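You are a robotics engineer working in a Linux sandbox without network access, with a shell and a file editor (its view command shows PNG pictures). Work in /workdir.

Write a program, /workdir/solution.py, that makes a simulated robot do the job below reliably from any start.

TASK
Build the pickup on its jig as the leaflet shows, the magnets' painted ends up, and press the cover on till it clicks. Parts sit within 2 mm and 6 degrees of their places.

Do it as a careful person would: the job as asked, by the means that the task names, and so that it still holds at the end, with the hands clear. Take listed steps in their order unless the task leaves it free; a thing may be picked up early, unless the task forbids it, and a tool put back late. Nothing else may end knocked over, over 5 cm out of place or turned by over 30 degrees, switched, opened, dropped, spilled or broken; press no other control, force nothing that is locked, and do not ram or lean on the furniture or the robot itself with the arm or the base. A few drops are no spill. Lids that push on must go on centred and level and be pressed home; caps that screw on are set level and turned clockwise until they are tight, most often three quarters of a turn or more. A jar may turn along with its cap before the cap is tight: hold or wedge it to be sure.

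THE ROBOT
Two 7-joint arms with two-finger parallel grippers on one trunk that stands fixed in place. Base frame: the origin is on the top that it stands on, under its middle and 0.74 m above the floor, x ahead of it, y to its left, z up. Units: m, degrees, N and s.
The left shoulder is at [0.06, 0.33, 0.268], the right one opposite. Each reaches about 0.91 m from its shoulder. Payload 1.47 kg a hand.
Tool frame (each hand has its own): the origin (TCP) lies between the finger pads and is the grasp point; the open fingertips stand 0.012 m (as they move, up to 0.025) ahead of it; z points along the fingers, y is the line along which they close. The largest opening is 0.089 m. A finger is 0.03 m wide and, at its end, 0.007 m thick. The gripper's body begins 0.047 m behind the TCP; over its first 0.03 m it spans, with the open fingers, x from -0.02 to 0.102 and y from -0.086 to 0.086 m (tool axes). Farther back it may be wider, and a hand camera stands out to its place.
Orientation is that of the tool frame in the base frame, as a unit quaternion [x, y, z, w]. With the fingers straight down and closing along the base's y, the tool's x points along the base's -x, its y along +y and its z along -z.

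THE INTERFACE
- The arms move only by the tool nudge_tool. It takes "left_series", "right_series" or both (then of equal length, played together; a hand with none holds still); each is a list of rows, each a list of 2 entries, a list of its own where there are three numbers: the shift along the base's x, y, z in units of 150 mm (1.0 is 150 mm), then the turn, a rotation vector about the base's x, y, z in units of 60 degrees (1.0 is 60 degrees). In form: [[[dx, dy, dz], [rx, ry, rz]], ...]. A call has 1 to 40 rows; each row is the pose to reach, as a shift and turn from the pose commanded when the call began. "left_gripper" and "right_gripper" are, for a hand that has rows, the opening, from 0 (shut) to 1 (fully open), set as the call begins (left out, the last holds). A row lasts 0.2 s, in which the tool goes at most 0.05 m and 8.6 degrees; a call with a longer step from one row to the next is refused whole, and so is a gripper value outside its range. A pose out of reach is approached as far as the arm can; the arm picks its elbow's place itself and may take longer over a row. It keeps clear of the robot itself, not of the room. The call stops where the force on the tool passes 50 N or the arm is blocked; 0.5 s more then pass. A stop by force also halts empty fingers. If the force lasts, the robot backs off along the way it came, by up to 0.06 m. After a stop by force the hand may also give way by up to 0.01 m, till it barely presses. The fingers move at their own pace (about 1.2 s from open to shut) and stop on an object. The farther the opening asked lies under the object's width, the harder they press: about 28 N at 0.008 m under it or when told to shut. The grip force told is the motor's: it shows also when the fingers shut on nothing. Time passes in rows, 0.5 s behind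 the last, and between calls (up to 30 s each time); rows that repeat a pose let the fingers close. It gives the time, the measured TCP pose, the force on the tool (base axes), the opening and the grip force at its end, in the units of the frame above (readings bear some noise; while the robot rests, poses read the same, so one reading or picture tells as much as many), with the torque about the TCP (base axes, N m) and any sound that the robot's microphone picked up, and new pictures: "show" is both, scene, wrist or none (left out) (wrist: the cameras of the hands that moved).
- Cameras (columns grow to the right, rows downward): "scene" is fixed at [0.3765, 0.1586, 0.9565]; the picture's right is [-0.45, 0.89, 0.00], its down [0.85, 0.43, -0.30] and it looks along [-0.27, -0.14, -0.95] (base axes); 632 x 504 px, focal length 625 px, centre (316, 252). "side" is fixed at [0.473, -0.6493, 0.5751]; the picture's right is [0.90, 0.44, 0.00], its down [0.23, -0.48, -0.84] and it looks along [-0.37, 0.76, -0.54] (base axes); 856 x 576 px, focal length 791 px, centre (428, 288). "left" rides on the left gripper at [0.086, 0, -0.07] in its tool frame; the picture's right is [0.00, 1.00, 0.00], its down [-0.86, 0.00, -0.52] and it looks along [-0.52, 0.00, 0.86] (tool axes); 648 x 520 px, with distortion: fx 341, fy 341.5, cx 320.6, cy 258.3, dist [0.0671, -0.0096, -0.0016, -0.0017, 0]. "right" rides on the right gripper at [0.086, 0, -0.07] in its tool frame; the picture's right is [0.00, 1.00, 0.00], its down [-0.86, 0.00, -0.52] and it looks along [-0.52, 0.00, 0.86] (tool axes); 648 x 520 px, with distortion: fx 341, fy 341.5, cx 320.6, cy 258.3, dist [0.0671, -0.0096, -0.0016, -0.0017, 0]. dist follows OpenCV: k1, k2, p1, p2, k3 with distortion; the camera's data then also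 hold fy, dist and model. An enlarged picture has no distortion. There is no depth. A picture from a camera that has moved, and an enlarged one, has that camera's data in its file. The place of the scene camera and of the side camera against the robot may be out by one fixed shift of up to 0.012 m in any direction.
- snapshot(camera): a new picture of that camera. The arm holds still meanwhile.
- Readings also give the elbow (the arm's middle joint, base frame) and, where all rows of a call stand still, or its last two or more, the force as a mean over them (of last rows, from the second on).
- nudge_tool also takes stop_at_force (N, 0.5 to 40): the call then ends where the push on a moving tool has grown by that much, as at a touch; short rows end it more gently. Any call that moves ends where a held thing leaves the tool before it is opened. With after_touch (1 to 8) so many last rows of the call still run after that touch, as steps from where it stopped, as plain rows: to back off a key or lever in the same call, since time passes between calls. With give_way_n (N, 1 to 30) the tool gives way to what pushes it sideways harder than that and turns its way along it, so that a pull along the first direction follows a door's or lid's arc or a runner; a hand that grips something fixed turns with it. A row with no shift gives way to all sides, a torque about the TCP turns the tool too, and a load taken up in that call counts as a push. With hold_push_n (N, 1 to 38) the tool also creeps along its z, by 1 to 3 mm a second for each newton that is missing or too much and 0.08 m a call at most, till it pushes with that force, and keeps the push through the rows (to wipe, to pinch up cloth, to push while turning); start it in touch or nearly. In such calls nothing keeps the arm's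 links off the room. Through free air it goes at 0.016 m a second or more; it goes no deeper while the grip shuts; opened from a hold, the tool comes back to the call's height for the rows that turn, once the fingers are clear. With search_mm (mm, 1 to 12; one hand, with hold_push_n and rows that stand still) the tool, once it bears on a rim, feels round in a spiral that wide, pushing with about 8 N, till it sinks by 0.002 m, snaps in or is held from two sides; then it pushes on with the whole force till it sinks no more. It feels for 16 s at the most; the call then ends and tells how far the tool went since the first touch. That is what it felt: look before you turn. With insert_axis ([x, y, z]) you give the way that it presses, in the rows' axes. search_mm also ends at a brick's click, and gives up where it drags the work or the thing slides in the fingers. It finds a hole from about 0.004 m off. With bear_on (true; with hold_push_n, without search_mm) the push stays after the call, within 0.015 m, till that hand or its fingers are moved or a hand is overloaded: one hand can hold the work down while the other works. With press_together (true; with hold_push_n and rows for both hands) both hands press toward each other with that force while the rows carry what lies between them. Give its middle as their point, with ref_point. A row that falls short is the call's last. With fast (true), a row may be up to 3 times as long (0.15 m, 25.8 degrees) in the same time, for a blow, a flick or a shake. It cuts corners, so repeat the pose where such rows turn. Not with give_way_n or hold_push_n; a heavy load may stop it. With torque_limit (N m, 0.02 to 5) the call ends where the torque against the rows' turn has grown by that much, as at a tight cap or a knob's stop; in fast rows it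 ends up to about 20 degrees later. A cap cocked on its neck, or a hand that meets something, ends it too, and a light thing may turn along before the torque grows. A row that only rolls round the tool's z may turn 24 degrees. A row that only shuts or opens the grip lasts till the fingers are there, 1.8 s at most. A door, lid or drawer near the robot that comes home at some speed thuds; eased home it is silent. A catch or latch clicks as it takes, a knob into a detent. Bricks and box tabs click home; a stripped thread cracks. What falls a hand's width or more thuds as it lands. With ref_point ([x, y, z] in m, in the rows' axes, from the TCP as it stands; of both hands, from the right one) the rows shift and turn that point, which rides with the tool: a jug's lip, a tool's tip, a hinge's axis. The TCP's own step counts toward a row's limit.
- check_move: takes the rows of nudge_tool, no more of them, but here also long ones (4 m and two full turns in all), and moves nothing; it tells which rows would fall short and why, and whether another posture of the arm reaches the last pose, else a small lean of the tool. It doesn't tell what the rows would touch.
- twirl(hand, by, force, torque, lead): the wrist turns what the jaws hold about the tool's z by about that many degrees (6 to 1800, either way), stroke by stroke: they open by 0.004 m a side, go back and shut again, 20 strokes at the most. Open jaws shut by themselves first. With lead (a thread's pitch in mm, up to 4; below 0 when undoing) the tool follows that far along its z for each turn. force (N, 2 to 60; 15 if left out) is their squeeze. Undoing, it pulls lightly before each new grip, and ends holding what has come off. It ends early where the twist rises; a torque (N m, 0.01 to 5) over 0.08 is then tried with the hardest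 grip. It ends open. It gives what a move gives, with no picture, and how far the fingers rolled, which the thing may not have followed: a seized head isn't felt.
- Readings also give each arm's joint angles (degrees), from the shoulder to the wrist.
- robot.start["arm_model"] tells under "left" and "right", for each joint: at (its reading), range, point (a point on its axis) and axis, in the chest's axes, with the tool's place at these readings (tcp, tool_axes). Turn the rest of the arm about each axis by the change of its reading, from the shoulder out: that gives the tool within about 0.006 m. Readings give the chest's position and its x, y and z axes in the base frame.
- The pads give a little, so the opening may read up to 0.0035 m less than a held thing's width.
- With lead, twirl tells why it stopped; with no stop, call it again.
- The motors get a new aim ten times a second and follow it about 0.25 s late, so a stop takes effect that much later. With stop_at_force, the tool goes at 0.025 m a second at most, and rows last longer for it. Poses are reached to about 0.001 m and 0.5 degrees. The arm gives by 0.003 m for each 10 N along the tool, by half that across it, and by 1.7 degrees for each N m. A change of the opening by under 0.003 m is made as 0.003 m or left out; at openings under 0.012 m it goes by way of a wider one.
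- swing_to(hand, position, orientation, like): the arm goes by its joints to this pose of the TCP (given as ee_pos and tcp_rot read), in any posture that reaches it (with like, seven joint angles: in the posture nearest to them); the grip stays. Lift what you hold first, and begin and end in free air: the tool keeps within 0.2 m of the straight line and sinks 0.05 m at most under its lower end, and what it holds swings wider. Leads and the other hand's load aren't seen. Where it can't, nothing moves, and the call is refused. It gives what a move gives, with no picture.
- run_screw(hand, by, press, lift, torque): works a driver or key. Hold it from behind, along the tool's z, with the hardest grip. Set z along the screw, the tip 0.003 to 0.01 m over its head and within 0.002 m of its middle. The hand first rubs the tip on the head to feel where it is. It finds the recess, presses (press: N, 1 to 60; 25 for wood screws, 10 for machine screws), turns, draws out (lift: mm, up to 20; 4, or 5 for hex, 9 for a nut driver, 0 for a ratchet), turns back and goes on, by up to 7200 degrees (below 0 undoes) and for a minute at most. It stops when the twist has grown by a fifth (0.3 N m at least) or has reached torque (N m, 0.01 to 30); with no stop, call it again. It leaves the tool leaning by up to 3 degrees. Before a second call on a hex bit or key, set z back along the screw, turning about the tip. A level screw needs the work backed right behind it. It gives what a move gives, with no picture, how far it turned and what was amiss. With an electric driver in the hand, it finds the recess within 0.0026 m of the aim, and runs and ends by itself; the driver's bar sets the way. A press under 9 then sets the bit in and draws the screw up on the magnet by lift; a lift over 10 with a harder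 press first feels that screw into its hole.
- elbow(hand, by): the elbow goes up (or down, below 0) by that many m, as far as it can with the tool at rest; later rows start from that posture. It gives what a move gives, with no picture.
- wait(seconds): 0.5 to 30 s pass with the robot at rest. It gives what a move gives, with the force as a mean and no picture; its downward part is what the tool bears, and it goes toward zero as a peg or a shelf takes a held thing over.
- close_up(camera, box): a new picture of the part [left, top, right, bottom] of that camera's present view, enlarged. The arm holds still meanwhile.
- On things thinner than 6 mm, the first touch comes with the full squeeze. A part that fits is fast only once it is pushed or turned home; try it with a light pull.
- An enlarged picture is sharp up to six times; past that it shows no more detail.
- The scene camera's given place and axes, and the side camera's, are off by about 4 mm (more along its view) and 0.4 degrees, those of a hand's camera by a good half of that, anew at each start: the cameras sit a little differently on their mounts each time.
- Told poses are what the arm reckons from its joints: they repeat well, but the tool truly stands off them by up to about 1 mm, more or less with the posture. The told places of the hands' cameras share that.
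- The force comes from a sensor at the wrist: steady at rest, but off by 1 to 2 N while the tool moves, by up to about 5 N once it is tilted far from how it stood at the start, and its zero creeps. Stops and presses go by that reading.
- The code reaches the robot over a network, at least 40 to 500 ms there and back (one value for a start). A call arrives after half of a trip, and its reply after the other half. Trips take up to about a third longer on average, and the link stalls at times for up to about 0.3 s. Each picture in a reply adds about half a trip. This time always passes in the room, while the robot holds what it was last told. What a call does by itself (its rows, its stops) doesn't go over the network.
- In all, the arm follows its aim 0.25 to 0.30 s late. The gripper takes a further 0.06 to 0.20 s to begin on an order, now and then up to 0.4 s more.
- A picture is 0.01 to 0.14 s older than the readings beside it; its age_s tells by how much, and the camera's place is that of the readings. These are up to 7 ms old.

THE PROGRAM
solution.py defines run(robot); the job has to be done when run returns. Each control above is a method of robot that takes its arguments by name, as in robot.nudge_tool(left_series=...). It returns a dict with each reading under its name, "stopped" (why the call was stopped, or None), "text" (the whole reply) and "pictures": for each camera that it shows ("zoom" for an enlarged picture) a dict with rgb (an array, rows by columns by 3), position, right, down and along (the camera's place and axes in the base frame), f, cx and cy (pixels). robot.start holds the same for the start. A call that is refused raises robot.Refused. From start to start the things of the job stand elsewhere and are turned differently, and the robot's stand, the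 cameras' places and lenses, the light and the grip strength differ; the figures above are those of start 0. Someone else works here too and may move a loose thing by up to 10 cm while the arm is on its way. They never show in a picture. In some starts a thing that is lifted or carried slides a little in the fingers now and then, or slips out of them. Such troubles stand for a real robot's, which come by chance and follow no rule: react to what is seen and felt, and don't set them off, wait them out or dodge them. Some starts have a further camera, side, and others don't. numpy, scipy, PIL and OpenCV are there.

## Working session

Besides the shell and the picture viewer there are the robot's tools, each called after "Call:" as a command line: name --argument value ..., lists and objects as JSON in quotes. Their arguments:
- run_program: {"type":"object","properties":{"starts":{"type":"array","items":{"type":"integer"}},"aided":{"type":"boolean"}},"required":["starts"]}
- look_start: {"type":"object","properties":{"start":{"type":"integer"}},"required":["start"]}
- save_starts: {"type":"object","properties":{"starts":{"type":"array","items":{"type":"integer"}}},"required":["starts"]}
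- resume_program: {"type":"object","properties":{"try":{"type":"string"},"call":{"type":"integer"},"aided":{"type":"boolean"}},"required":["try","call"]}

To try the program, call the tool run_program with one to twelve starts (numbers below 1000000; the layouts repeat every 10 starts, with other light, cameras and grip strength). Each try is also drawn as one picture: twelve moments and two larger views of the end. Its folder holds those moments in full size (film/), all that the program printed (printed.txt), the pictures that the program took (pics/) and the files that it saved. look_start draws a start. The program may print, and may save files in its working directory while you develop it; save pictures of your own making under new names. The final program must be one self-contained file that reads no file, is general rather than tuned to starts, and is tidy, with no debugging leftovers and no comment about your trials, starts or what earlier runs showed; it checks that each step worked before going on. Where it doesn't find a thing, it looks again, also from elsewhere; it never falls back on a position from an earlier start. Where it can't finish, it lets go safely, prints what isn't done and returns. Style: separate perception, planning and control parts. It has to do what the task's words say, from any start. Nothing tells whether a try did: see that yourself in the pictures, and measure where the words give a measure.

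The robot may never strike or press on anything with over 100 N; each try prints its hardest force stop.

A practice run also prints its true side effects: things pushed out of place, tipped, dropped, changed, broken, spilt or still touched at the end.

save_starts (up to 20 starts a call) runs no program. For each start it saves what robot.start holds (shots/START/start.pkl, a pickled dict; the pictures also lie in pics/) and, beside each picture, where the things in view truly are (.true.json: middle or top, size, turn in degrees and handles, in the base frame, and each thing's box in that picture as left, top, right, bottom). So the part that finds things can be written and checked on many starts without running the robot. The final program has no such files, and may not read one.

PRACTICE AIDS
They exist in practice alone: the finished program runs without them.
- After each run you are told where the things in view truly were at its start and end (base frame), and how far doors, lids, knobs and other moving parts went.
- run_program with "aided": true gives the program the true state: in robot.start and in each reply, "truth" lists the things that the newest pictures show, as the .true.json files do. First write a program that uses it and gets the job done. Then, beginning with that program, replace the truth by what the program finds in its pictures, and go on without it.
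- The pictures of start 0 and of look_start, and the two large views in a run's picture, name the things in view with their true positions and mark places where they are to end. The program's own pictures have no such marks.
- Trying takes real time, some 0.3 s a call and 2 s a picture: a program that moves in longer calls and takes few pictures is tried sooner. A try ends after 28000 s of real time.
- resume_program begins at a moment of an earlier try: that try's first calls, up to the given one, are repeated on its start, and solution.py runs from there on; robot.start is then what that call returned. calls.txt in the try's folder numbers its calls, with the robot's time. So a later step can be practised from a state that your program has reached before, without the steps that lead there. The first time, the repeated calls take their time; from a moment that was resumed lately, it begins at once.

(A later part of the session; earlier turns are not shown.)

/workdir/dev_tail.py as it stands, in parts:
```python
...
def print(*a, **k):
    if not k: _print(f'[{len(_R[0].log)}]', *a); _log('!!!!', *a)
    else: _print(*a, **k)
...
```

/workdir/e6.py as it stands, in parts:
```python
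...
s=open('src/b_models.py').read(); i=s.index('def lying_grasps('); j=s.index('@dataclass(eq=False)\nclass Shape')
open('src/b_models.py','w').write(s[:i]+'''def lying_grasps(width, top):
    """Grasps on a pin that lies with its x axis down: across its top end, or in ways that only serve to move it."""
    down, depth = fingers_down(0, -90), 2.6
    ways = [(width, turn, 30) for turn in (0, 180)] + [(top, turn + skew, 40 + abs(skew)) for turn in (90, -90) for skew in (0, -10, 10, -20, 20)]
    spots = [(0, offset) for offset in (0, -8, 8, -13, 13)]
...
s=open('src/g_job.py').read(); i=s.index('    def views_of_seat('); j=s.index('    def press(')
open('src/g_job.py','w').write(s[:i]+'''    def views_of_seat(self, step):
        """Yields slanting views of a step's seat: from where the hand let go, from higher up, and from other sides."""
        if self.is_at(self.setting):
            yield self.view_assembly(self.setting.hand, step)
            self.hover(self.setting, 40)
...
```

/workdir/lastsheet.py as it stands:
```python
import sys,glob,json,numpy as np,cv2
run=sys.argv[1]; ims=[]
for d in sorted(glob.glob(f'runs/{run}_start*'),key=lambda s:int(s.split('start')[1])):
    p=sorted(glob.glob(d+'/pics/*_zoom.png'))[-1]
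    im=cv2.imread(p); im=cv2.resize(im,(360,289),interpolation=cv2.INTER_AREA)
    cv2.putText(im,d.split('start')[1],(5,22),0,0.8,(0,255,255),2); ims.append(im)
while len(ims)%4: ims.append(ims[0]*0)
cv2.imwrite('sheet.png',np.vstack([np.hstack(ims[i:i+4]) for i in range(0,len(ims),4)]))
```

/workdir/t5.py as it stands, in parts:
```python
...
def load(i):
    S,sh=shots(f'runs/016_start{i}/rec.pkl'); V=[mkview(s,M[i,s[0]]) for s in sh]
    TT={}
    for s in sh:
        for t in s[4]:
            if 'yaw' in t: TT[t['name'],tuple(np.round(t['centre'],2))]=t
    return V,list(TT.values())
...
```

View /workdir/runs/059_start3078/film.png

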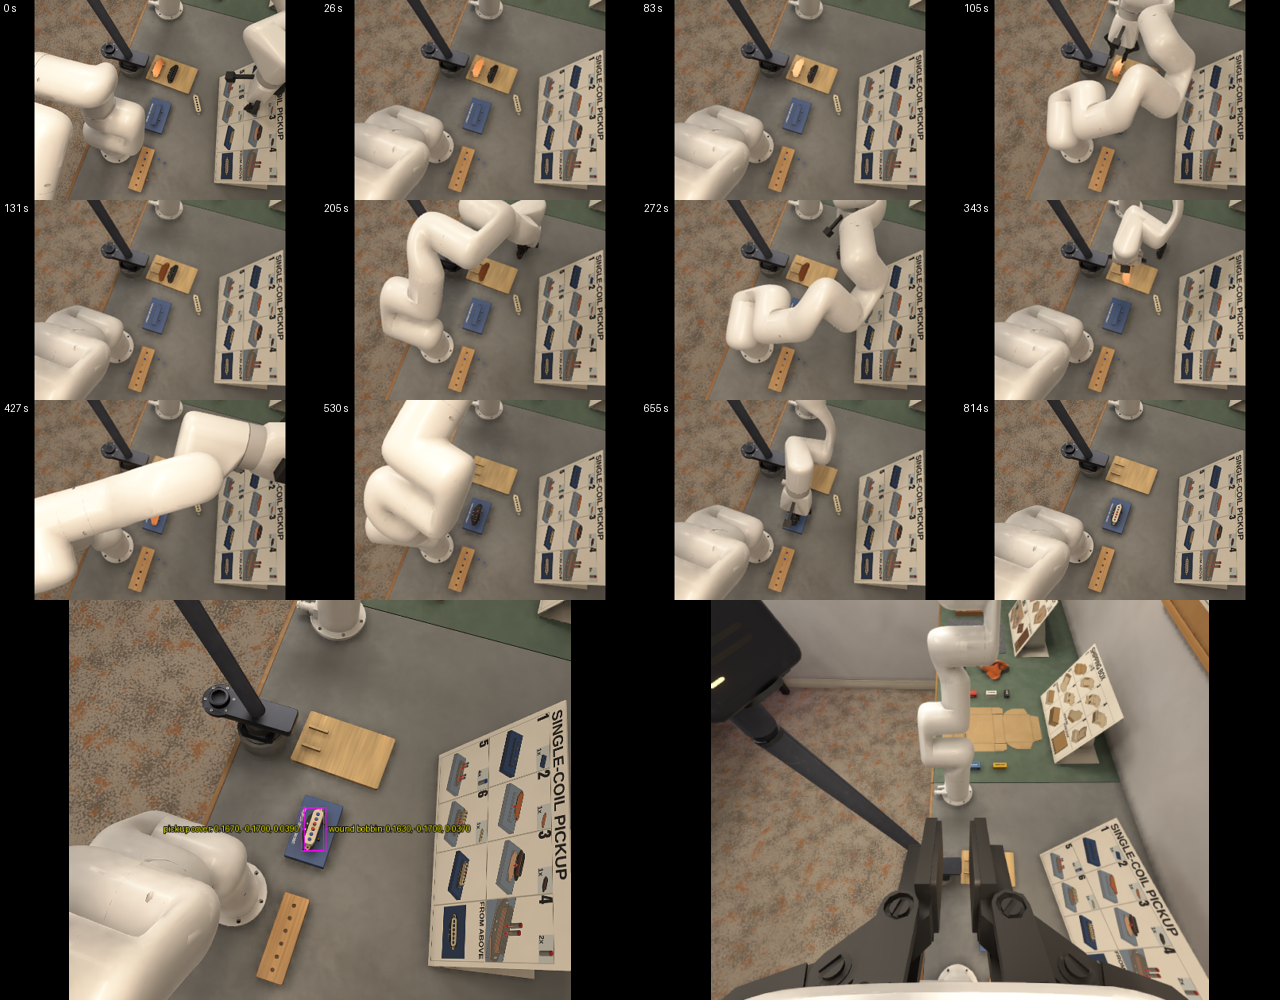

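View /workdir/sheet.png

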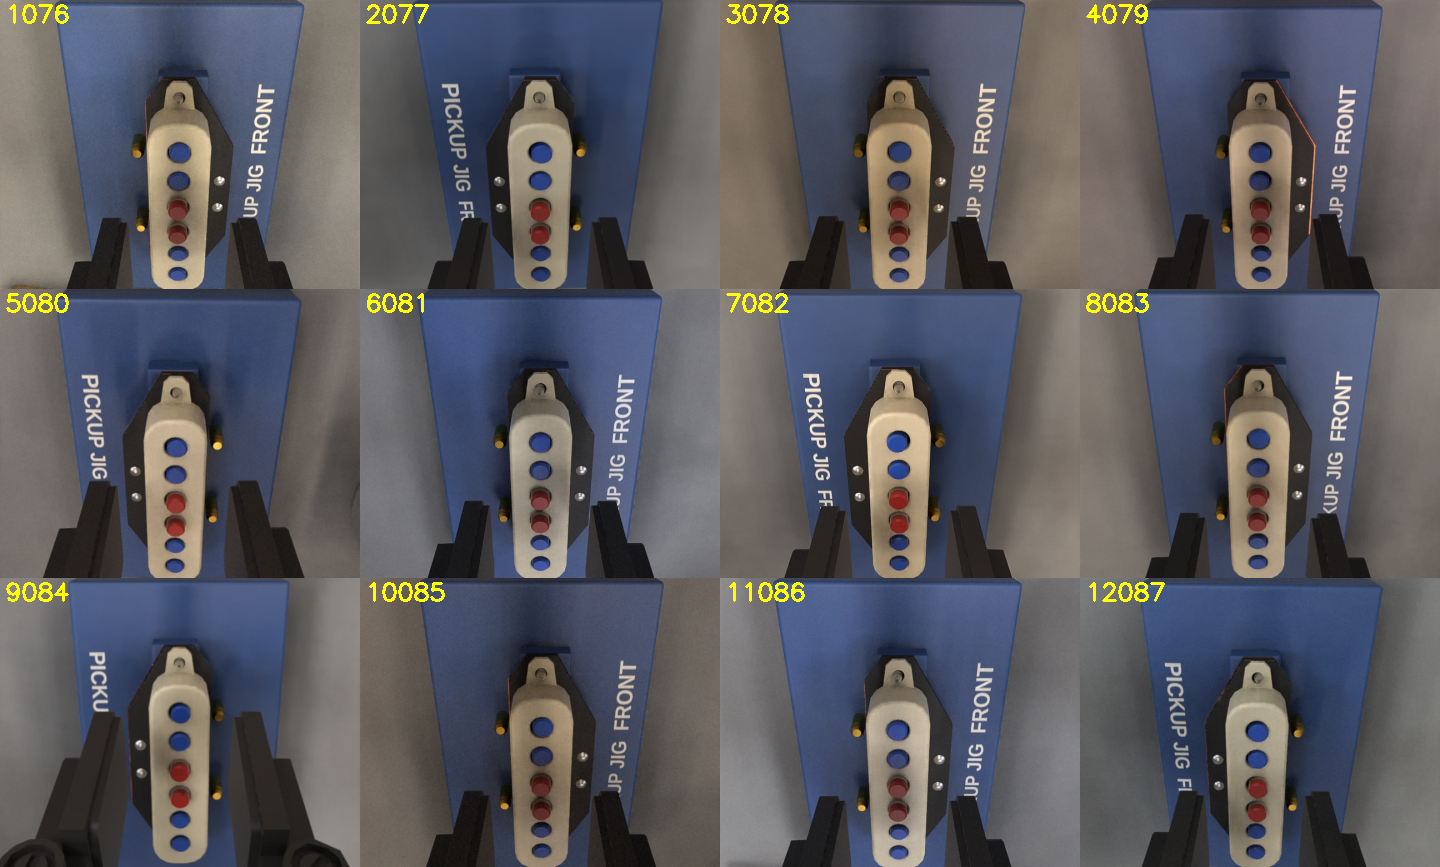

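```bash
cd /workdir && grep -nE "open\(|pickle|truth|import |print\(|# .*(start [0-9]|run [0-9]|trial|earlier)" solution.py | cut -c1-170; grep -nE "^\s*#|  # " solution.py | grep -vE "=====|-----" | cut -c1-190; diff solution.py runs/059_start3078/solution.py && echo same
```

```text
6:import contextlib
7:import heapq
8:import itertools
9:from dataclasses import dataclass, field, replace
10:from functools import cache
12:import cv2
13:import numpy as np
14:from scipy.spatial.transform import Rotation
598:    def footprint(self, z):
710:        around, corners = view.aim(z) if around is None else around, view.footprint(z)[:, :2]
1944:            print(f"Stopped: {trouble}. Not done: {undone}.")
1954:                print(f"While clearing away: {trouble}")
1970:                print(f"{step.name}: {trouble}")
33:# Geometry
179:# Models: what the things look like and how they can be held
182:# Directions in log-colour space in which a thing differs from what lies round it.
185:COPPER = np.array([RED, BRIGHT])  # either, as it may catch the light
239:    tool: np.ndarray  # the tool's pose in the thing's frame
240:    width: float  # between the fingers
242:    sink: float = 0.0  # how much deeper the fingertips may go, to touch what the thing lies on
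334:    level: float  # the height of its plainest edges
337:    turns: tuple = (0,)  # turns about z that leave it looking the same
340:    proof: float = 0.55  # the support that tells it from look-alikes
341:    toppled: dict = field(default_factory=dict)  # the turns about x in which it can lie, with the edges that show then
352:    support: float = 1.0  # the share of its edges in sight that the pictures bore out
353:    sight: float = 1.0  # the share of its edges that were in sight
434:    # Where it lies flat on something, only the corners of leaning fingers get hold of its edges.
545:    mouth: float  # the lift at which it meets what it goes on or into
546:    caught: float  # under this lift it is surely on or in
547:    aim: float  # the lift down to which the hand takes it
568:# Perception: pictures, and finding a shape in them
775:# Perception: finding the things of the job
780:PROPPED = (-40, -20, 0, 20, 40)  # turns about its length in which a part may rest on an edge of something
968:        # It is too small to show its distance or its tilt towards the camera, so it is taken to slide along its axis.
977:# Perception: what is known to be on the table
985:        self.rays = {shape: [] for shape in MAGNETS}  # the latest lines of sight to dots of each paint
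1164:# Planning: the robot's shape and reach
1304:# Planning: which hand takes a thing, how, in which posture and by which way
1310:# What the cameras don't look at stays out of bounds: the room beyond the bench, and the neighbours' places.
1314:UNSEEN_ROWS = [Solid(rectangle(600, 3000, x=x), 0, 280) for x in (-400, 620)]  # where tall things may stand
1316:AWKWARD_COST = 160.0  # above which a grasp is worth a closer look, or making room for
1317:DETOUR_COST = 1000.0  # of a grasp that only serves to set a part down somewhere else
1318:SWING_COST = 120.0  # of carrying a part high, by the joints, in place of straight and low
1319:TRAVEL_FLOOR = 56.0  # no part of a hand that goes by the joints comes lower
1320:LOW_FLOOR, SKIM = 17.0, 9.0  # a part that is carried low keeps so far over this height, and over all that is higher
1436:    jaws: tuple = (40.0, 40.0)  # the openings between which the fingers move there
1440:    hover: np.ndarray = None  # the pose above it at which the hand is free to travel
1441:    posture: np.ndarray = None  # the arm's, while it hovers
1442:    way: list = None  # the poses by which a part is carried there straight and low
1443:    stroke: np.ndarray = None  # the shift by which the fingertips push a part along from there
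1472:        self.shunned = []  # options that came to nothing
1473:        self.refused = {hand: [] for hand in HANDS}  # postures by or to which the robot would not go
1544:        order, unknown = itertools.count(), 16  # what is put on an option's cost till its posture is known
1735:# Control: the arms and their cameras
1809:            if np.linalg.norm(row[3:] - before[3:]) > 180:  # the turn goes on past a half turn
1909:# The job
1916:    grip: np.ndarray  # the part's pose in the tool frame
1923:    ATTEMPTS = 14  # at one step
1924:    PATIENCE = 2  # the failures after which a held part is set down
1931:        self.astray = False  # whether a part has got away since the table was looked over
1933:        self.setting = None  # where a hand last went to set the present part in
2374:            # It stands on the bobbin's top, which tells how far it sticks out of the fingers.
same
```

Call:
run_program --starts '[20088,31089,42090,53091,64092,75093,86094,97095,108096,219097,330098,441099]' --aided false

```text
start 20088: the program ran to its end; ended at 570 s after 338 calls; force stops 0; side effects: none; picture: runs/060_start20088/film.png
truly, at the start (base frame, m): copper base plate middle [0.106, 0.025, 0.018], turned -94.0 degrees; wound bobbin middle [0.17, 0.021, 0.017], turned -94.0 degrees; blue-tipped pole magnet middle [0.25, -0.333, 0.01], turned -125.0 degrees; blue-tipped pole magnet middle [0.177, -0.344, 0.02], turned -145.0 degrees; red-tipped pole magnet middle [0.209, -0.412, 0.011], turned 27.0 degrees; red-tipped pole magnet middle [0.222, -0.379, 0.011], turned 29.0 degrees; blue-tipped pole magnet middle [0.225, -0.327, 0.01], turned -35.0 degrees; blue-tipped pole magnet middle [0.137, -0.409, 0.01], turned -15.0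 degrees; pickup cover middle [0.303, -0.074, 0.007], turned -62.0 degrees; pickup leaflet middle [0.496, -0.121, 0.133], turned -79.0 degrees; red plug middle [0.219, -0.8, 0.006], turned 90.0 degrees; pickup jig middle [0.167, -0.17, 0.019], turned -90.0 degrees; pickup parts board middle [0.169, 0.021, 0.009], turned -94.0 degrees; red patch lead middle [0.24, -0.717, 0.003]; red plug middle [0.259, -0.8, 0.006], turned 86.0 degrees; blue plug middle [0.301, -0.8, 0.006], turned 125.0 degrees
truly, at the end (base frame, m): copper base plate middle [0.163, -0.17, 0.028], turned -90.0 degrees; wound bobbin middle [0.163, -0.17, 0.037], turned -90.0 degrees; blue-tipped pole magnet middle [0.167, -0.155, 0.039], turned -90.0 degrees; blue-tipped pole magnet middle [0.167, -0.144, 0.039], turned -137.0 degrees; red-tipped pole magnet middle [0.167, -0.175, 0.04], turned 42.0 degrees; red-tipped pole magnet middle [0.167, -0.165, 0.04], turned 14.0 degrees; blue-tipped pole magnet middle [0.167, -0.186, 0.039], turned -46.0 degrees; blue-tipped pole magnet middle [0.167, -0.196, 0.039], turned 90.0 degrees; pickup cover middle [0.167, -0.17, 0.039], turned -90.0 degrees
bobbin: stopped in row 8 (left hand): the held thing left the tool; the commanded pose is now the measured one

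start 31089: the program ran to its end; ended at 379 s after 243 calls; force stops 0; side effects: none; picture: runs/060_start31089/film.png
truly, at the start (base frame, m): copper base plate middle [0.117, 0.088, 0.018], turned -88.0 degrees; wound bobbin middle [0.181, 0.09, 0.017], turned -88.0 degrees; blue-tipped pole magnet middle [0.099, -0.22, 0.01], turned 129.0 degrees; red-tipped pole magnet middle [0.135, -0.225, 0.011], turned 116.0 degrees; red-tipped pole magnet middle [0.225, -0.312, 0.011], turned -142.0 degrees; blue-tipped pole magnet middle [0.145, -0.268, 0.01], turned 119.0 degrees; blue-tipped pole magnet middle [0.141, -0.247, 0.01], turned 18.0 degrees; pickup cover middle [0.31, 0.057, 0.012], turned 31.0 degrees; pickup leaflet middle [0.505, -0.114, 0.133], turned -80.0 degrees; yellow patch lead middle [0.403, -0.616, 0.003]; blue patch lead middle [0.321, -0.616, 0.003]; yellow plug middle [0.423, -0.7, 0.006], turned 65.0 degrees; yellow plug middle [0.383, -0.7, 0.006], turned 96.0 degrees; red patch lead middle [0.239, -0.617, 0.003]; blue plug middle [0.341, -0.7, 0.006], turned 87.0 degrees; blue plug middle [0.301, -0.7, 0.006], turned 125.0 degrees
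truly, at the end (base frame, m): copper base plate middle [0.163, -0.07, 0.028], turned -90.0 degrees; wound bobbin middle [0.163, -0.07, 0.037], turned -90.0 degrees; blue-tipped pole magnet middle [0.167, -0.086, 0.039], turned 168.0 degrees; blue-tipped pole magnet middle [0.167, -0.055, 0.039], turned -47.0 degrees; red-tipped pole magnet middle [0.167, -0.075, 0.04], turned 133.0 degrees; red-tipped pole magnet middle [0.167, -0.065, 0.04], turned -141.0 degrees; blue-tipped pole magnet middle [0.167, -0.096, 0.039], turned 75.0 degrees; blue-tipped pole magnet middle [0.167, -0.044, 0.039], turned 60.0 degrees; pickup cover middle [0.167, -0.07, 0.039], turned 90.0 degrees

start 42090: the program ran to its end; ended at 483 s after 278 calls; force stops 0; side effects: none; picture: runs/060_start42090/film.png
truly, at the start (base frame, m): copper base plate middle [0.188, -0.175, 0.018], turned 92.0 degrees; wound bobbin middle [0.113, -0.235, 0.017], turned 162.0 degrees; blue-tipped pole magnet middle [0.219, -0.036, 0.01], turned 3.0 degrees; blue-tipped pole magnet middle [0.093, 0.198, 0.01], turned -110.0 degrees; red-tipped pole magnet middle [0.166, 0.228, 0.011], turned -4.0 degrees; red-tipped pole magnet middle [0.165, 0.171, 0.011], turned 44.0 degrees; blue-tipped pole magnet middle [0.075, 0.136, 0.01], turned -132.0 degrees; blue-tipped pole magnet middle [0.123, 0.216, 0.02], turned -90.0 degrees; pickup cover middle [0.023, -0.14, 0.013], turned -77.0 degrees; pickup parts board middle [0.125, -0.178, 0.009], turned 92.0 degrees; magnet rack middle [0.123, 0.18, 0.009], turned 90.0 degrees; pickup jig middle [0.133, -0.03, 0.019], turned 90.0 degrees
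truly, at the end (base frame, m): copper base plate middle [0.137, -0.03, 0.028], turned 90.0 degrees; wound bobbin middle [0.137, -0.03, 0.037], turned 90.0 degrees; blue-tipped pole magnet middle [0.133, -0.046, 0.039], turned 47.0 degrees; blue-tipped pole magnet middle [0.132, -0.004, 0.039], turned 119.0 degrees; red-tipped pole magnet middle [0.133, -0.025, 0.04], turned -17.0 degrees; red-tipped pole magnet middle [0.133, -0.035, 0.04], turned -29.0 degrees; blue-tipped pole magnet middle [0.132, -0.015, 0.039], turned -134.0 degrees; blue-tipped pole magnet middle [0.133, -0.056, 0.039], turned -90.0 degrees; pickup cover middle [0.133, -0.03, 0.039], turned -90.0 degrees

start 53091: the program ran to its end; ended at 426 s after 281 calls; force stops 0; side effects: none; picture: runs/060_start53091/film.png
truly, at the start (base frame, m): copper base plate middle [0.116, 0.02, 0.018], turned -88.0 degrees; wound bobbin middle [0.18, 0.022, 0.017], turned -88.0 degrees; blue-tipped pole magnet middle [0.103, -0.237, 0.01], turned -165.0 degrees; blue-tipped pole magnet middle [0.208, -0.401, 0.01], turned 106.0 degrees; red-tipped pole magnet middle [0.177, -0.344, 0.021], turned 90.0 degrees; red-tipped pole magnet middle [0.144, -0.406, 0.011], turned 37.0 degrees; blue-tipped pole magnet middle [0.215, -0.369, 0.01], turned -91.0 degrees; blue-tipped pole magnet middle [0.134, -0.431, 0.01], turned -4.0 degrees; pickup cover middle [0.241, 0.025, 0.016], turned -88.0 degrees; pickup leaflet middle [0.477, -0.176, 0.133], turned -76.0 degrees; red plug middle [0.219, -0.8, 0.006], turned 90.0 degrees; red patch lead middle [0.239, -0.717, 0.003]; red plug middle [0.259, -0.8, 0.006], turned 86.0 degrees; blue plug middle [0.301, -0.8, 0.006], turned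 125.0 degrees; pickup parts board middle [0.179, 0.022, 0.009], turned -88.0 degrees; blue patch lead middle [0.321, -0.716, 0.003]
truly, at the end (base frame, m): copper base plate middle [0.163, -0.17, 0.028], turned -90.0 degrees; wound bobbin middle [0.163, -0.17, 0.037], turned -90.0 degrees; blue-tipped pole magnet middle [0.167, -0.186, 0.039], turned -148.0 degrees; blue-tipped pole magnet middle [0.167, -0.145, 0.039], turned 123.0 degrees; red-tipped pole magnet middle [0.167, -0.165, 0.04], turned 90.0 degrees; red-tipped pole magnet middle [0.167, -0.175, 0.04], turned 133.0 degrees; blue-tipped pole magnet middle [0.167, -0.155, 0.039], turned -16.0 degrees; blue-tipped pole magnet middle [0.166, -0.197, 0.039], turned 75.0 degrees; pickup cover middle [0.167, -0.17, 0.039], turned -90.0 degrees

start 64092: the program ran to its end; ended at 722 s after 365 calls; force stops 0; side effects: pu pole0 on the floor; picture: runs/060_start64092/film.png
truly, at the start (base frame, m): copper base plate middle [0.124, 0.197, 0.018], turned -90.0 degrees; wound bobbin middle [0.213, 0.226, 0.017], turned 74.0 degrees; blue-tipped pole magnet middle [0.109, -0.151, 0.01], turned 13.0 degrees; blue-tipped pole magnet middle [0.212, -0.156, 0.01], turned -39.0 degrees; red-tipped pole magnet middle [0.136, -0.121, 0.011], turned -144.0 degrees; red-tipped pole magnet middle [0.206, -0.209, 0.011], turned -61.0 degrees; blue-tipped pole magnet middle [0.177, -0.168, 0.02], turned 90.0 degrees; blue-tipped pole magnet middle [0.14, -0.169, 0.01], turned 1.0 degrees; pickup cover middle [0.299, 0.155, 0.013], turned -163.0 degrees; pickup leaflet middle [0.501, -0.013, 0.133], turned -95.0 degrees; yellow patch lead middle [0.403, -0.516, 0.003]; pickup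 parts board middle [0.187, 0.197, 0.009], turned -90.0 degrees; magnet rack middle [0.177, -0.18, 0.009], turned -90.0 degrees; pickup jig middle [0.167, 0.03, 0.019], turned -90.0 degrees; blue patch lead middle [0.321, -0.516, 0.003]; yellow plug middle [0.423, -0.6, 0.006], turned 65.0 degrees
truly, at the end (base frame, m): copper base plate middle [0.163, 0.03, 0.028], turned -90.0 degrees; wound bobbin middle [0.163, 0.03, 0.037], turned -90.0 degrees; pickup cover middle [0.299, 0.155, 0.013], turned -163.0 degrees
blue magnet in hole 2: stopped in row 8 (left hand): the held thing left the tool; the commanded pose is now the measured one
blue magnet in hole 6: it had to be set down for another grasp
blue magnet in hole 6: it had to be set down for another grasp
blue magnet in hole 6: stopped in row 3 (left hand): the held thing left the tool; the commanded pose is now the measured one
Stopped: the blue magnet is nowhere to be seen. Not done: blue magnet in hole 6, cover.

start 75093: the program ran to its end; ended at 469 s after 298 calls; force stops 0; side effects: none; picture: runs/060_start75093/film.png
truly, at the start (base frame, m): copper base plate middle [0.114, 0.12, 0.018], turned -90.0 degrees; wound bobbin middle [0.171, 0.171, 0.017], turned 96.0 degrees; blue-tipped pole magnet middle [0.118, -0.195, 0.01], turned 172.0 degrees; blue-tipped pole magnet middle [0.227, -0.328, 0.01], turned 171.0 degrees; red-tipped pole magnet middle [0.209, -0.232, 0.011], turned -22.0 degrees; red-tipped pole magnet middle [0.177, -0.34, 0.021], turned 90.0 degrees; blue-tipped pole magnet middle [0.177, -0.268, 0.02], turned 90.0 degrees; blue-tipped pole magnet middle [0.177, -0.316, 0.02], turned 90.0 degrees; pickup cover middle [0.286, 0.097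, 0.011], turned 84.0 degrees; pickup leaflet middle [0.502, -0.035, 0.133], turned -84.0 degrees; red plug middle [0.219, -0.7, 0.006], turned 90.0 degrees; red plug middle [0.259, -0.7, 0.006], turned 86.0 degrees; blue plug middle [0.301, -0.7, 0.006], turned 125.0 degrees; red patch lead middle [0.24, -0.617, 0.003]; blue plug middle [0.341, -0.7, 0.006], turned 87.0 degrees; pickup jig middle [0.167, -0.07, 0.019], turned -90.0 degrees
truly, at the end (base frame, m): copper base plate middle [0.163, -0.07, 0.028], turned -90.0 degrees; wound bobbin middle [0.163, -0.07, 0.037], turned -90.0 degrees; blue-tipped pole magnet middle [0.167, -0.055, 0.039], turned 131.0 degrees; blue-tipped pole magnet middle [0.167, -0.086, 0.039], turned 170.0 degrees; red-tipped pole magnet middle [0.167, -0.065, 0.04], turned -15.0 degrees; red-tipped pole magnet middle [0.167, -0.076, 0.04], turned 68.0 degrees; blue-tipped pole magnet middle [0.167, -0.044, 0.039], turned 90.0 degrees; blue-tipped pole magnet middle [0.167, -0.096, 0.039], turned 33.0 degrees; pickup cover middle [0.167, -0.07, 0.039], turned -90.0 degrees
bobbin: stopped in row 18 (right hand): the held thing left the tool; the commanded pose is now the measured one
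red magnet in hole 4: stopped in row 12 (left hand): the held thing left the tool; the commanded pose is now the measured one

start 86094: the program ran to its end; ended at 426 s after 254 calls; force stops 0; side effects: none; picture: runs/060_start86094/film.png
truly, at the start (base frame, m): copper base plate middle [0.108, 0.179, 0.018], turned -92.0 degrees; wound bobbin middle [0.172, 0.177, 0.017], turned -92.0 degrees; blue-tipped pole magnet middle [0.082, 0.063, 0.01], turned 96.0 degrees; blue-tipped pole magnet middle [0.177, -0.192, 0.02], turned 90.0 degrees; red-tipped pole magnet middle [0.223, -0.13, 0.011], turned 86.0 degrees; red-tipped pole magnet middle [0.142, -0.16, 0.011], turned -116.0 degrees; blue-tipped pole magnet middle [0.212, -0.185, 0.01], turned 80.0 degrees; blue-tipped pole magnet middle [0.22, -0.225, 0.01], turned -120.0 degrees; pickup cover middle [0.284, 0.126, 0.007], turned -119.0 degrees; pickup leaflet middle [0.483, 0.055, 0.133], turned -94.0 degrees; magnet rack middle [0.177, -0.18, 0.009], turned -90.0 degrees; pickup jig middle [0.167, 0.03, 0.019], turned -90.0 degrees; pickup parts board middle [0.171, 0.177, 0.009], turned -92.0 degrees
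truly, at the end (base frame, m): copper base plate middle [0.163, 0.03, 0.028], turned -90.0 degrees; wound bobbin middle [0.163, 0.031, 0.037], turned -90.0 degrees; blue-tipped pole magnet middle [0.167, 0.004, 0.039], turned 111.0 degrees; blue-tipped pole magnet middle [0.168, 0.046, 0.039], turned 90.0 degrees; red-tipped pole magnet middle [0.168, 0.036, 0.04], turned 73.0 degrees; red-tipped pole magnet middle [0.167, 0.025, 0.04], turned -138.0 degrees; blue-tipped pole magnet middle [0.168, 0.056, 0.039], turned 67.0 degrees; blue-tipped pole magnet middle [0.167, 0.015, 0.039], turned 180.0 degrees; pickup cover middle [0.167, 0.031, 0.039], turned -90.0 degrees

start 97095: the program ran to its end; ended at 569 s after 308 calls; force stops 0; side effects: none; picture: runs/060_start97095/film.png
truly, at the start (base frame, m): copper base plate middle [0.116, 0.054, 0.018], turned -93.0 degrees; wound bobbin middle [0.18, 0.05, 0.017], turned -93.0 degrees; pickup cover middle [0.241, 0.047, 0.016], turned -93.0 degrees; pickup leaflet middle [0.462, -0.066, 0.133], turned -83.0 degrees; red plug middle [0.219, -0.75, 0.006], turned 90.0 degrees; red patch lead middle [0.239, -0.667, 0.003]; red plug middle [0.259, -0.75, 0.006], turned 86.0 degrees; blue plug middle [0.301, -0.75, 0.006], turned 125.0 degrees; blue patch lead middle [0.321, -0.666, 0.003]; blue plug middle [0.341, -0.75, 0.006], turned 87.0 degrees; yellow plug middle [0.383, -0.75, 0.006], turned 96.0 degrees; yellow patch lead middle [0.403, -0.666, 0.003]; yellow plug middle [0.423, -0.75, 0.006], turned 65.0 degrees; pickup jig middle [0.167, -0.12, 0.019], turned -90.0 degrees; pickup parts board middle [0.179, 0.05, 0.009], turned -93.0 degrees
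truly, at the end (base frame, m): copper base plate middle [0.163, -0.12, 0.028], turned -90.0 degrees; wound bobbin middle [0.163, -0.121, 0.037], turned -90.0 degrees; blue-tipped pole magnet middle [0.167, -0.105, 0.039], turned -127.0 degrees; blue-tipped pole magnet middle [0.168, -0.146, 0.039], turned 8.0 degrees; red-tipped pole magnet middle [0.167, -0.125, 0.04], turned 23.0 degrees; red-tipped pole magnet middle [0.167, -0.115, 0.04], turned -92.0 degrees; blue-tipped pole magnet middle [0.167, -0.136, 0.039], turned 137.0 degrees; blue-tipped pole magnet middle [0.168, -0.094, 0.039], turned -99.0 degrees; pickup cover middle [0.167, -0.121, 0.039], turned -90.0 degrees
truly, parts that move: shipping box right lid wing turns from 90 (shut) to 0 (open) degrees: 0 at the start, 0 to 0 on the way, 0 at the end; shipping box right back ear turns from 90 (shut) to 0 (open) degrees: 0 at the start, 0 to 0 on the way, 0 at the end

start 108096: the program ran to its end; ended at 425 s after 252 calls; force stops 0; side effects: none; picture: runs/060_start108096/film.png
truly, at the start (base frame, m): copper base plate middle [0.115, 0.2, 0.018], turned -100.0 degrees; wound bobbin middle [0.178, 0.189, 0.017], turned -100.0 degrees; blue-tipped pole magnet middle [0.236, -0.279, 0.01], turned -100.0 degrees; blue-tipped pole magnet middle [0.136, -0.214, 0.01], turned 140.0 degrees; red-tipped pole magnet middle [0.227, -0.163, 0.011], turned 157.0 degrees; red-tipped pole magnet middle [0.141, -0.169, 0.003], turned -90.0 degrees; blue-tipped pole magnet middle [0.219, -0.194, 0.01], turned 11.0 degrees; blue-tipped pole magnet middle [0.177, -0.216, 0.02], turned 90.0 degrees; pickup cover middle [0.28, 0.139, 0.014], turned 164.0 degrees; pickup leaflet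 middle [0.504, 0.052, 0.133], turned -77.0 degrees; pickup jig middle [0.167, 0.03, 0.019], turned -90.0 degrees; pickup parts board middle [0.177, 0.189, 0.009], turned -100.0 degrees; yellow patch lead middle [0.403, -0.516, 0.003]; blue patch lead middle [0.321, -0.516, 0.003]; magnet rack middle [0.177, -0.18, 0.009], turned -90.0 degrees; red patch lead middle [0.239, -0.517, 0.003]
truly, at the end (base frame, m): copper base plate middle [0.163, 0.03, 0.028], turned -90.0 degrees; wound bobbin middle [0.163, 0.03, 0.037], turned -90.0 degrees; blue-tipped pole magnet middle [0.167, 0.045, 0.039], turned -111.0 degrees; blue-tipped pole magnet middle [0.167, 0.004, 0.039], turned 132.0 degrees; red-tipped pole magnet middle [0.167, 0.035, 0.04], turned 165.0 degrees; red-tipped pole magnet middle [0.167, 0.025, 0.04], turned -114.0 degrees; blue-tipped pole magnet middle [0.167, 0.056, 0.039], turned -3.0 degrees; blue-tipped pole magnet middle [0.167, 0.014, 0.039], turned 177.0 degrees; pickup cover middle [0.167, 0.03, 0.039], turned 90.0 degrees

start 219097: the program ran to its end; ended at 486 s after 295 calls; force stops 0; side effects: none; picture: runs/060_start219097/film.png
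truly, at the start (base frame, m): copper base plate middle [0.107, 0.146, 0.018], turned -79.0 degrees; wound bobbin middle [0.172, 0.192, 0.017], turned 72.0 degrees; blue-tipped pole magnet middle [0.288, -0.131, 0.01], turned 28.0 degrees; blue-tipped pole magnet middle [0.218, -0.263, 0.003], turned -175.0 degrees; red-tipped pole magnet middle [0.199, -0.218, 0.021], turned 69.0 degrees; red-tipped pole magnet middle [0.207, -0.194, 0.021], turned 82.0 degrees; blue-tipped pole magnet middle [0.205, -0.286, 0.01], turned -102.0 degrees; blue-tipped pole magnet middle [0.173, -0.285, 0.02], turned 69.0 degrees; pickup cover middle [0.282, 0.179, 0.013], turned -120.0 degrees; pickup leaflet middle [0.499, -0.031, 0.133], turned -76.0 degrees; magnet rack middle [0.186, -0.252, 0.009], turned -111.0 degrees; yellow patch lead middle [0.403, -0.566, 0.003]; blue patch lead middle [0.321, -0.566, 0.003]; pickup parts board middle [0.169, 0.158, 0.009], turned -79.0 degrees; pickup jig middle [0.167, -0.02, 0.019], turned -90.0 degrees; red patch lead middle [0.239, -0.567, 0.003]
truly, at the end (base frame, m): copper base plate middle [0.163, -0.02, 0.028], turned -90.0 degrees; wound bobbin middle [0.163, -0.02, 0.037], turned -90.0 degrees; blue-tipped pole magnet middle [0.167, -0.004, 0.039], turned 33.0 degrees; blue-tipped pole magnet middle [0.167, -0.046, 0.039], turned 15.0 degrees; red-tipped pole magnet middle [0.167, -0.025, 0.04], turned 16.0 degrees; red-tipped pole magnet middle [0.167, -0.014, 0.04], turned 85.0 degrees; blue-tipped pole magnet middle [0.167, 0.006, 0.039], turned -9.0 degrees; blue-tipped pole magnet middle [0.167, -0.035, 0.039], turned 87.0 degrees; pickup cover middle [0.167, -0.02, 0.039], turned -90.0 degrees
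red magnet in hole 3: stopped in row 11 (left hand): the held thing left the tool; the commanded pose is now the measured one
blue magnet in hole 6: the fingers closed to 6.1 mm

start 330098: the program ran to its end; ended at 612 s after 316 calls; force stops 0; side effects: none; picture: runs/060_start330098/film.png
truly, at the start (base frame, m): copper base plate middle [0.106, 0.025, 0.018], turned -94.0 degrees; wound bobbin middle [0.17, 0.021, 0.017], turned -94.0 degrees; blue-tipped pole magnet middle [0.25, -0.333, 0.01], turned -125.0 degrees; blue-tipped pole magnet middle [0.177, -0.344, 0.02], turned -145.0 degrees; red-tipped pole magnet middle [0.209, -0.412, 0.011], turned 27.0 degrees; red-tipped pole magnet middle [0.222, -0.379, 0.011], turned 29.0 degrees; blue-tipped pole magnet middle [0.225, -0.327, 0.01], turned -35.0 degrees; blue-tipped pole magnet middle [0.137, -0.409, 0.01], turned -15.0 degrees; pickup cover middle [0.303, -0.074, 0.007], turned -62.0 degrees; pickup leaflet middle [0.496, -0.121, 0.133], turned -79.0 degrees; red plug middle [0.219, -0.8, 0.006], turned 90.0 degrees; red patch lead middle [0.239, -0.717, 0.003]; red plug middle [0.259, -0.8, 0.006], turned 86.0 degrees; pickup parts board middle [0.169, 0.021, 0.009], turned -94.0 degrees; blue plug middle [0.301, -0.8, 0.006], turned 125.0 degrees; blue patch lead middle [0.321, -0.716, 0.003]
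truly, at the end (base frame, m): copper base plate middle [0.163, -0.17, 0.028], turned -90.0 degrees; wound bobbin middle [0.163, -0.17, 0.037], turned -90.0 degrees; blue-tipped pole magnet middle [0.167, -0.155, 0.039], turned -135.0 degrees; blue-tipped pole magnet middle [0.167, -0.145, 0.039], turned -133.0 degrees; red-tipped pole magnet middle [0.167, -0.176, 0.04], turned 35.0 degrees; red-tipped pole magnet middle [0.167, -0.165, 0.04], turned 22.0 degrees; blue-tipped pole magnet middle [0.167, -0.186, 0.039], turned -37.0 degrees; blue-tipped pole magnet middle [0.167, -0.196, 0.039], turned 90.0 degrees; pickup cover middle [0.167, -0.171, 0.039], turned -90.0 degrees

start 441099: the program ran to its end; ended at 536 s after 306 calls; force stops 0; side effects: none; picture: runs/060_start441099/film.png
truly, at the start (base frame, m): copper base plate middle [0.117, 0.088, 0.018], turned -88.0 degrees; wound bobbin middle [0.181, 0.09, 0.017], turned -88.0 degrees; blue-tipped pole magnet middle [0.099, -0.22, 0.01], turned 129.0 degrees; blue-tipped pole magnet middle [0.208, -0.333, 0.01], turned -140.0 degrees; red-tipped pole magnet middle [0.135, -0.225, 0.011], turned 116.0 degrees; red-tipped pole magnet middle [0.225, -0.312, 0.011], turned -142.0 degrees; blue-tipped pole magnet middle [0.145, -0.268, 0.01], turned 119.0 degrees; blue-tipped pole magnet middle [0.141, -0.247, 0.01], turned 18.0 degrees; pickup cover middle [0.31, 0.057, 0.012], turned 31.0 degrees; pickup leaflet middle [0.505, -0.114, 0.133], turned -80.0 degrees; yellow patch lead middle [0.403, -0.616, 0.003]; blue patch lead middle [0.321, -0.616, 0.003]; yellow plug middle [0.423, -0.7, 0.006], turned 65.0 degrees; yellow plug middle [0.383, -0.7, 0.006], turned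 96.0 degrees; red patch lead middle [0.239, -0.617, 0.003]; blue plug middle [0.341, -0.7, 0.006], turned 87.0 degrees
truly, at the end (base frame, m): copper base plate middle [0.163, -0.07, 0.028], turned -90.0 degrees; wound bobbin middle [0.163, -0.07, 0.037], turned -90.0 degrees; blue-tipped pole magnet middle [0.167, -0.085, 0.039], turned 166.0 degrees; blue-tipped pole magnet middle [0.167, -0.054, 0.039], turned -75.0 degrees; red-tipped pole magnet middle [0.167, -0.075, 0.04], turned 124.0 degrees; red-tipped pole magnet middle [0.167, -0.065, 0.04], turned -158.0 degrees; blue-tipped pole magnet middle [0.167, -0.096, 0.039], turned 81.0 degrees; blue-tipped pole magnet middle [0.167, -0.044, 0.039], turned 46.0 degrees; pickup cover middle [0.167, -0.07, 0.039], turned 90.0 degrees
blue magnet in hole 6: the fingers met something on their way down
blue magnet in hole 6: the fingers met something on their way down
```

```bash
cd /workdir && cat > woodcheck.py <<'EOF'
# overlay of wooden things: union of the early film frames (red) against the last frame (green)
import glob,cv2,numpy as np,sys
ims=[]
for run in sys.argv[1:]:
  for d in sorted(glob.glob(f'runs/{run}_start*'),key=lambda s:int(s.split('start')[1])):
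    fs=sorted(glob.glob(d+'/film/*.png'))
    def wood(p):
        h=cv2.cvtColor(cv2.imread(p),cv2.COLOR_BGR2HSV).astype(int)
        return cv2.morphologyEx(((h[...,0]>9)&(h[...,0]<26)&(h[...,1]>88)&(h[...,2]>95)).astype(np.uint8),cv2.MORPH_OPEN,np.ones((5,5)))>0
    a=wood(fs[0])|wood(fs[1])|wood(fs[2]); b=wood(fs[-1])
    im=np.zeros(a.shape+(3,),np.uint8); im[a,2]=255; im[b,1]=255
    im=cv2.resize(im[:,80:560],(160,133),interpolation=cv2.INTER_AREA); cv2.putText(im,d.split('start')[1],(3,14),0,0.5,(255,255,255),1); ims.append(im)
while len(ims)%9: ims.append(ims[0]*0)
cv2.imwrite('wood.png',np.vstack([np.hstack(ims[i:i+9]) for i in range(0,len(ims),9)]))
EOF
R=$(ls -d runs/*_start441099 | sed 's/runs\///; s/_.*//'); echo $R; python3 woodcheck.py 056 059 $R; python3 lastsheet.py $R; for d in $(ls -d runs/${R}_start* | sort -t t -k3 -n); do echo "$d: $(tail -n 22 $d/calls.txt | awk '{printf "%s", substr($4,1,1)}')"; done
```

```text
060
runs/060_start20088: cncnnnnncnsnnnnnnnssss
runs/060_start31089: ncncncnnnnncnnnnnnnsss
runs/060_start42090: cncncnnnnncnnnnnnnssss
runs/060_start53091: cncnnnnncnssnnnnnnnsss
runs/060_start64092: csscsssscscscsssssscss
runs/060_start75093: cnncncnnnnncnnnnnnnsss
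runs/060_start86094: cncnnnnncnsnnnnnnnssss
runs/060_start97095: ncncnnnnncnnnnnnnsssss
runs/060_start108096: nncncncnnnnncnnnnnnnss
runs/060_start219097: nncncncnnnnncnnnnnnnss
runs/060_start330098: ncncncnnnnncnnnnnnnsss
runs/060_start441099: cncncncnnnnncnnnnnnnss
```

View /workdir/runs/060_start64092/film.png

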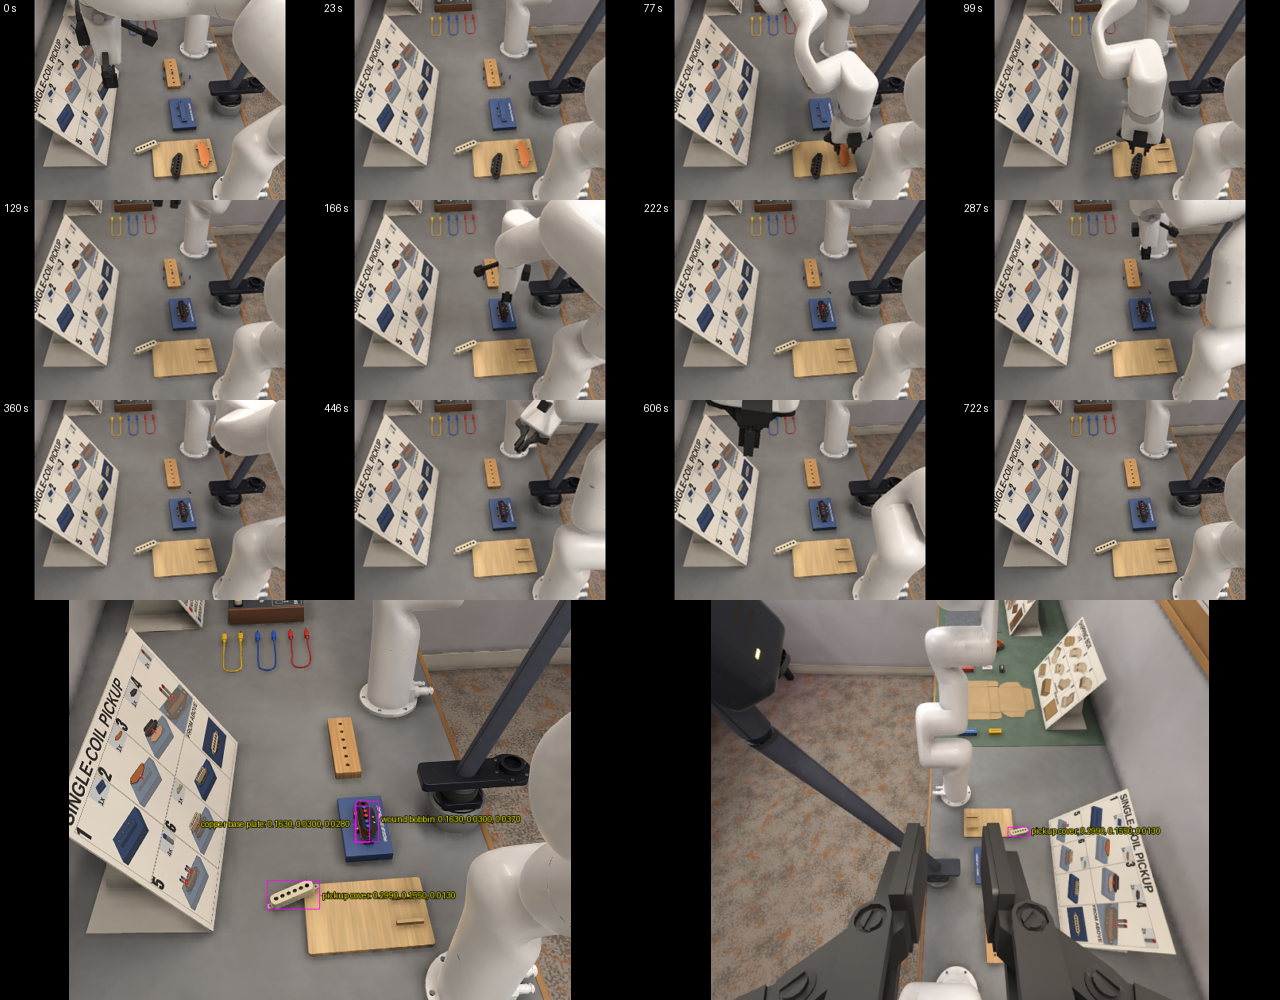

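```bash
cd /workdir && awk '{printf "%s%s ", (NR%10==1? "["$1":"$2"]":""), substr($4,1,2)}' runs/060_start64092/calls.txt | cut -c1-2600; echo; python3 - <<'EOF'
import glob,json
for p in sorted(glob.glob('/workdir/runs/060_start64092/pics/*_zoom.json'))[33:]:
    j=json.load(open(p)); import numpy as np
    e=np.array(j['position'])*1e3; a=np.array(j['along'])
    print(p[-13:-10], e.round(), a.round(2), round(j['f']), j.get('t'))
EOF
```

```text
[1:1.1]nu nu sw sw sw sw nu cl cl sw [11:18.6]cl sw sw sw sw nu cl cl sw sw [21:37.7]cl sw sw sw sw sw nu cl nu nu [31:75.8]cl nu nu nu nu ch nu cl nu cl [41:87.8]nu cl nu nu nu nu nu cl nu sw [51:99.1]nu cl nu nu cl nu nu nu nu ch [61:114.6]nu nu cl nu cl nu cl nu nu nu [71:123.7]nu nu cl nu sw sw sw sw sw sw [81:142.9]nu cl nu nu cl nu nu nu nu ch [91:156.1]nu cl nu cl nu nu nu nu nu cl [101:166.1]nu sw nu cl nu nu cl nu nu nu [111:178.3]nu ch nu cl nu cl nu nu nu nu [121:190.3]nu cl nu sw sw nu cl nu nu cl [131:207.1]nu nu nu nu ch nu nu sw sw sw [141:224.6]sw cl sw sw sw sw cl sw cl sw [151:255.4]sw nu cl nu nu cl nu nu nu nu [161:266.6]ch nu cl nu cl nu nu nu nu nu [171:278.6]cl nu sw nu cl nu nu cl nu nu [181:295.9]nu nu ch nu cl nu cl nu nu nu [191:307.8]nu nu cl nu sw nu cl nu nu cl [201:318.9]nu nu nu nu ch nu cl nu cl nu [211:332.9]nu nu nu nu cl nu sw cl sw sw [221:364.2]nu cl nu nu cl nu nu nu nu ch [231:379.7]nu nu nu nu nu nu sw cl sw sw [241:419.4]nu cl nu nu cl nu nu nu nu nu [251:444.0]sw sw sw sw sw sw sw sw sw sw [261:464.9]sw sw sw ch ch ch ch nu nu nu [271:490.4]nu nu nu sw cl sw nu cl nu nu [281:527.3]cl nu nu nu nu nu sw sw sw sw [291:549.1]sw cl sw sw sw sw cl sw cl sw [301:575.1]sw sw sw sw cl sw sw sw sw sw [311:598.6]sw cl sw sw sw sw sw cl sw sw [321:624.3]sw sw cl sw sw sw sw cl sw cl [331:652.4]sw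 sw sw sw sw cl sw sw cl sw [341:677.9]sw sw sw cl sw cl sw cl sw sw [351:704.6]sw sw sw sw cl sw sw 

181 [ 248. -208.  193.] [-0.45  0.26 -0.86] 532 None
184 [ 250. -209.  140.] [-0.45  0.26 -0.86] 884 None
192 [237.   4. 169.] [-0.45  0.26 -0.86] 684 None
194 [240.   4. 167.] [-0.45  0.26 -0.86] 1179 None
200 [239.   4. 170.] [-0.45  0.25 -0.86] 1246 None
205 [  45. -168.  192.] [ 0.52  0.   -0.85] 568 None
208 [  46. -168.  130.] [ 0.52  0.   -0.85] 929 None
215 [165. -79. 169.] [ 0.    0.52 -0.86] 842 None
218 [166. -78. 166.] [ 0.    0.52 -0.86] 1213 None
224 [166. -78. 169.] [ 0.    0.51 -0.86] 1220 None
228 [ 308. -154.  192.] [-0.52 -0.   -0.86] 579 None
231 [ 308. -155.  130.] [-0.52 -0.   -0.86] 949 None
239 [263.  58. 169.] [-0.52 -0.   -0.86] 795 None
241 [262.  56. 167.] [-0.52 -0.   -0.86] 1216 None
248 [262.  57. 169.] [-0.52 -0.   -0.86] 1229 None
251 [119. -79. 234.] [ 0.13  0.23 -0.97] 590 None
256 [ 80. -94. 223.] [ 0.05  0.02 -1.  ] 590 None
259 [ 80. -94. 167.] [ 0.05  0.02 -1.  ] 847 None
274 [  92. -130.  234.] [ 0.13 -0.23 -0.96] 589 None
278 [135. -37. 192.] [-0.22 -0.47 -0.86] 609 None
282 [130. -36. 130.] [-0.19 -0.48 -0.86] 1007 None
323 [  77. -158.  234.] [ 0.    0.26 -0.97] 590 None
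326 [ 174. -197.  192.] [-0.48  0.2  -0.86] 612 None
329 [ 173. -196.  130.] [-0.48  0.2  -0.86] 1011 None
341 [ 179. -262.  479.] [ 0.26  0.   -0.97] 594 None
346 [180.   1. 481.] [-0.26  0.   -0.97] 593 None
348 [180. 261. 481.] [-0.26 -0.   -0.96] 592 None
355 [ 178. -502.  478.] [ 0.26 -0.   -0.96] 590 None
362 [178. 500. 481.] [ 0.26  0.   -0.96] 596 None
369 [-101. -152.  479.] [ 0.26 -0.   -0.96] 590 None
374 [-101.  151.  481.] [ 0.26 -0.   -0.96] 593 None
380 [ 200. -332.  313.] [-0.04  0.   -1.  ] 649 None
382 [  99. -112.  328.] [ 0.26 -0.   -0.96] 592 None
388 [ 99. 111. 331.] [-0.26 -0.01 -0.97] 594 None
391 [201. 331. 315.] [-0.05 -0.   -1.  ] 651 None
397 [ 279. -332.  329.] [ 0.26  0.   -0.97] 594 None
399 [ 279. -112.  329.] [ 0.26 -0.   -0.96] 593 None
401 [278. 108. 328.] [ 0.27 -0.   -0.96] 590 None
409 [279. 331. 331.] [ 0.26 -0.   -0.97] 594 None
```

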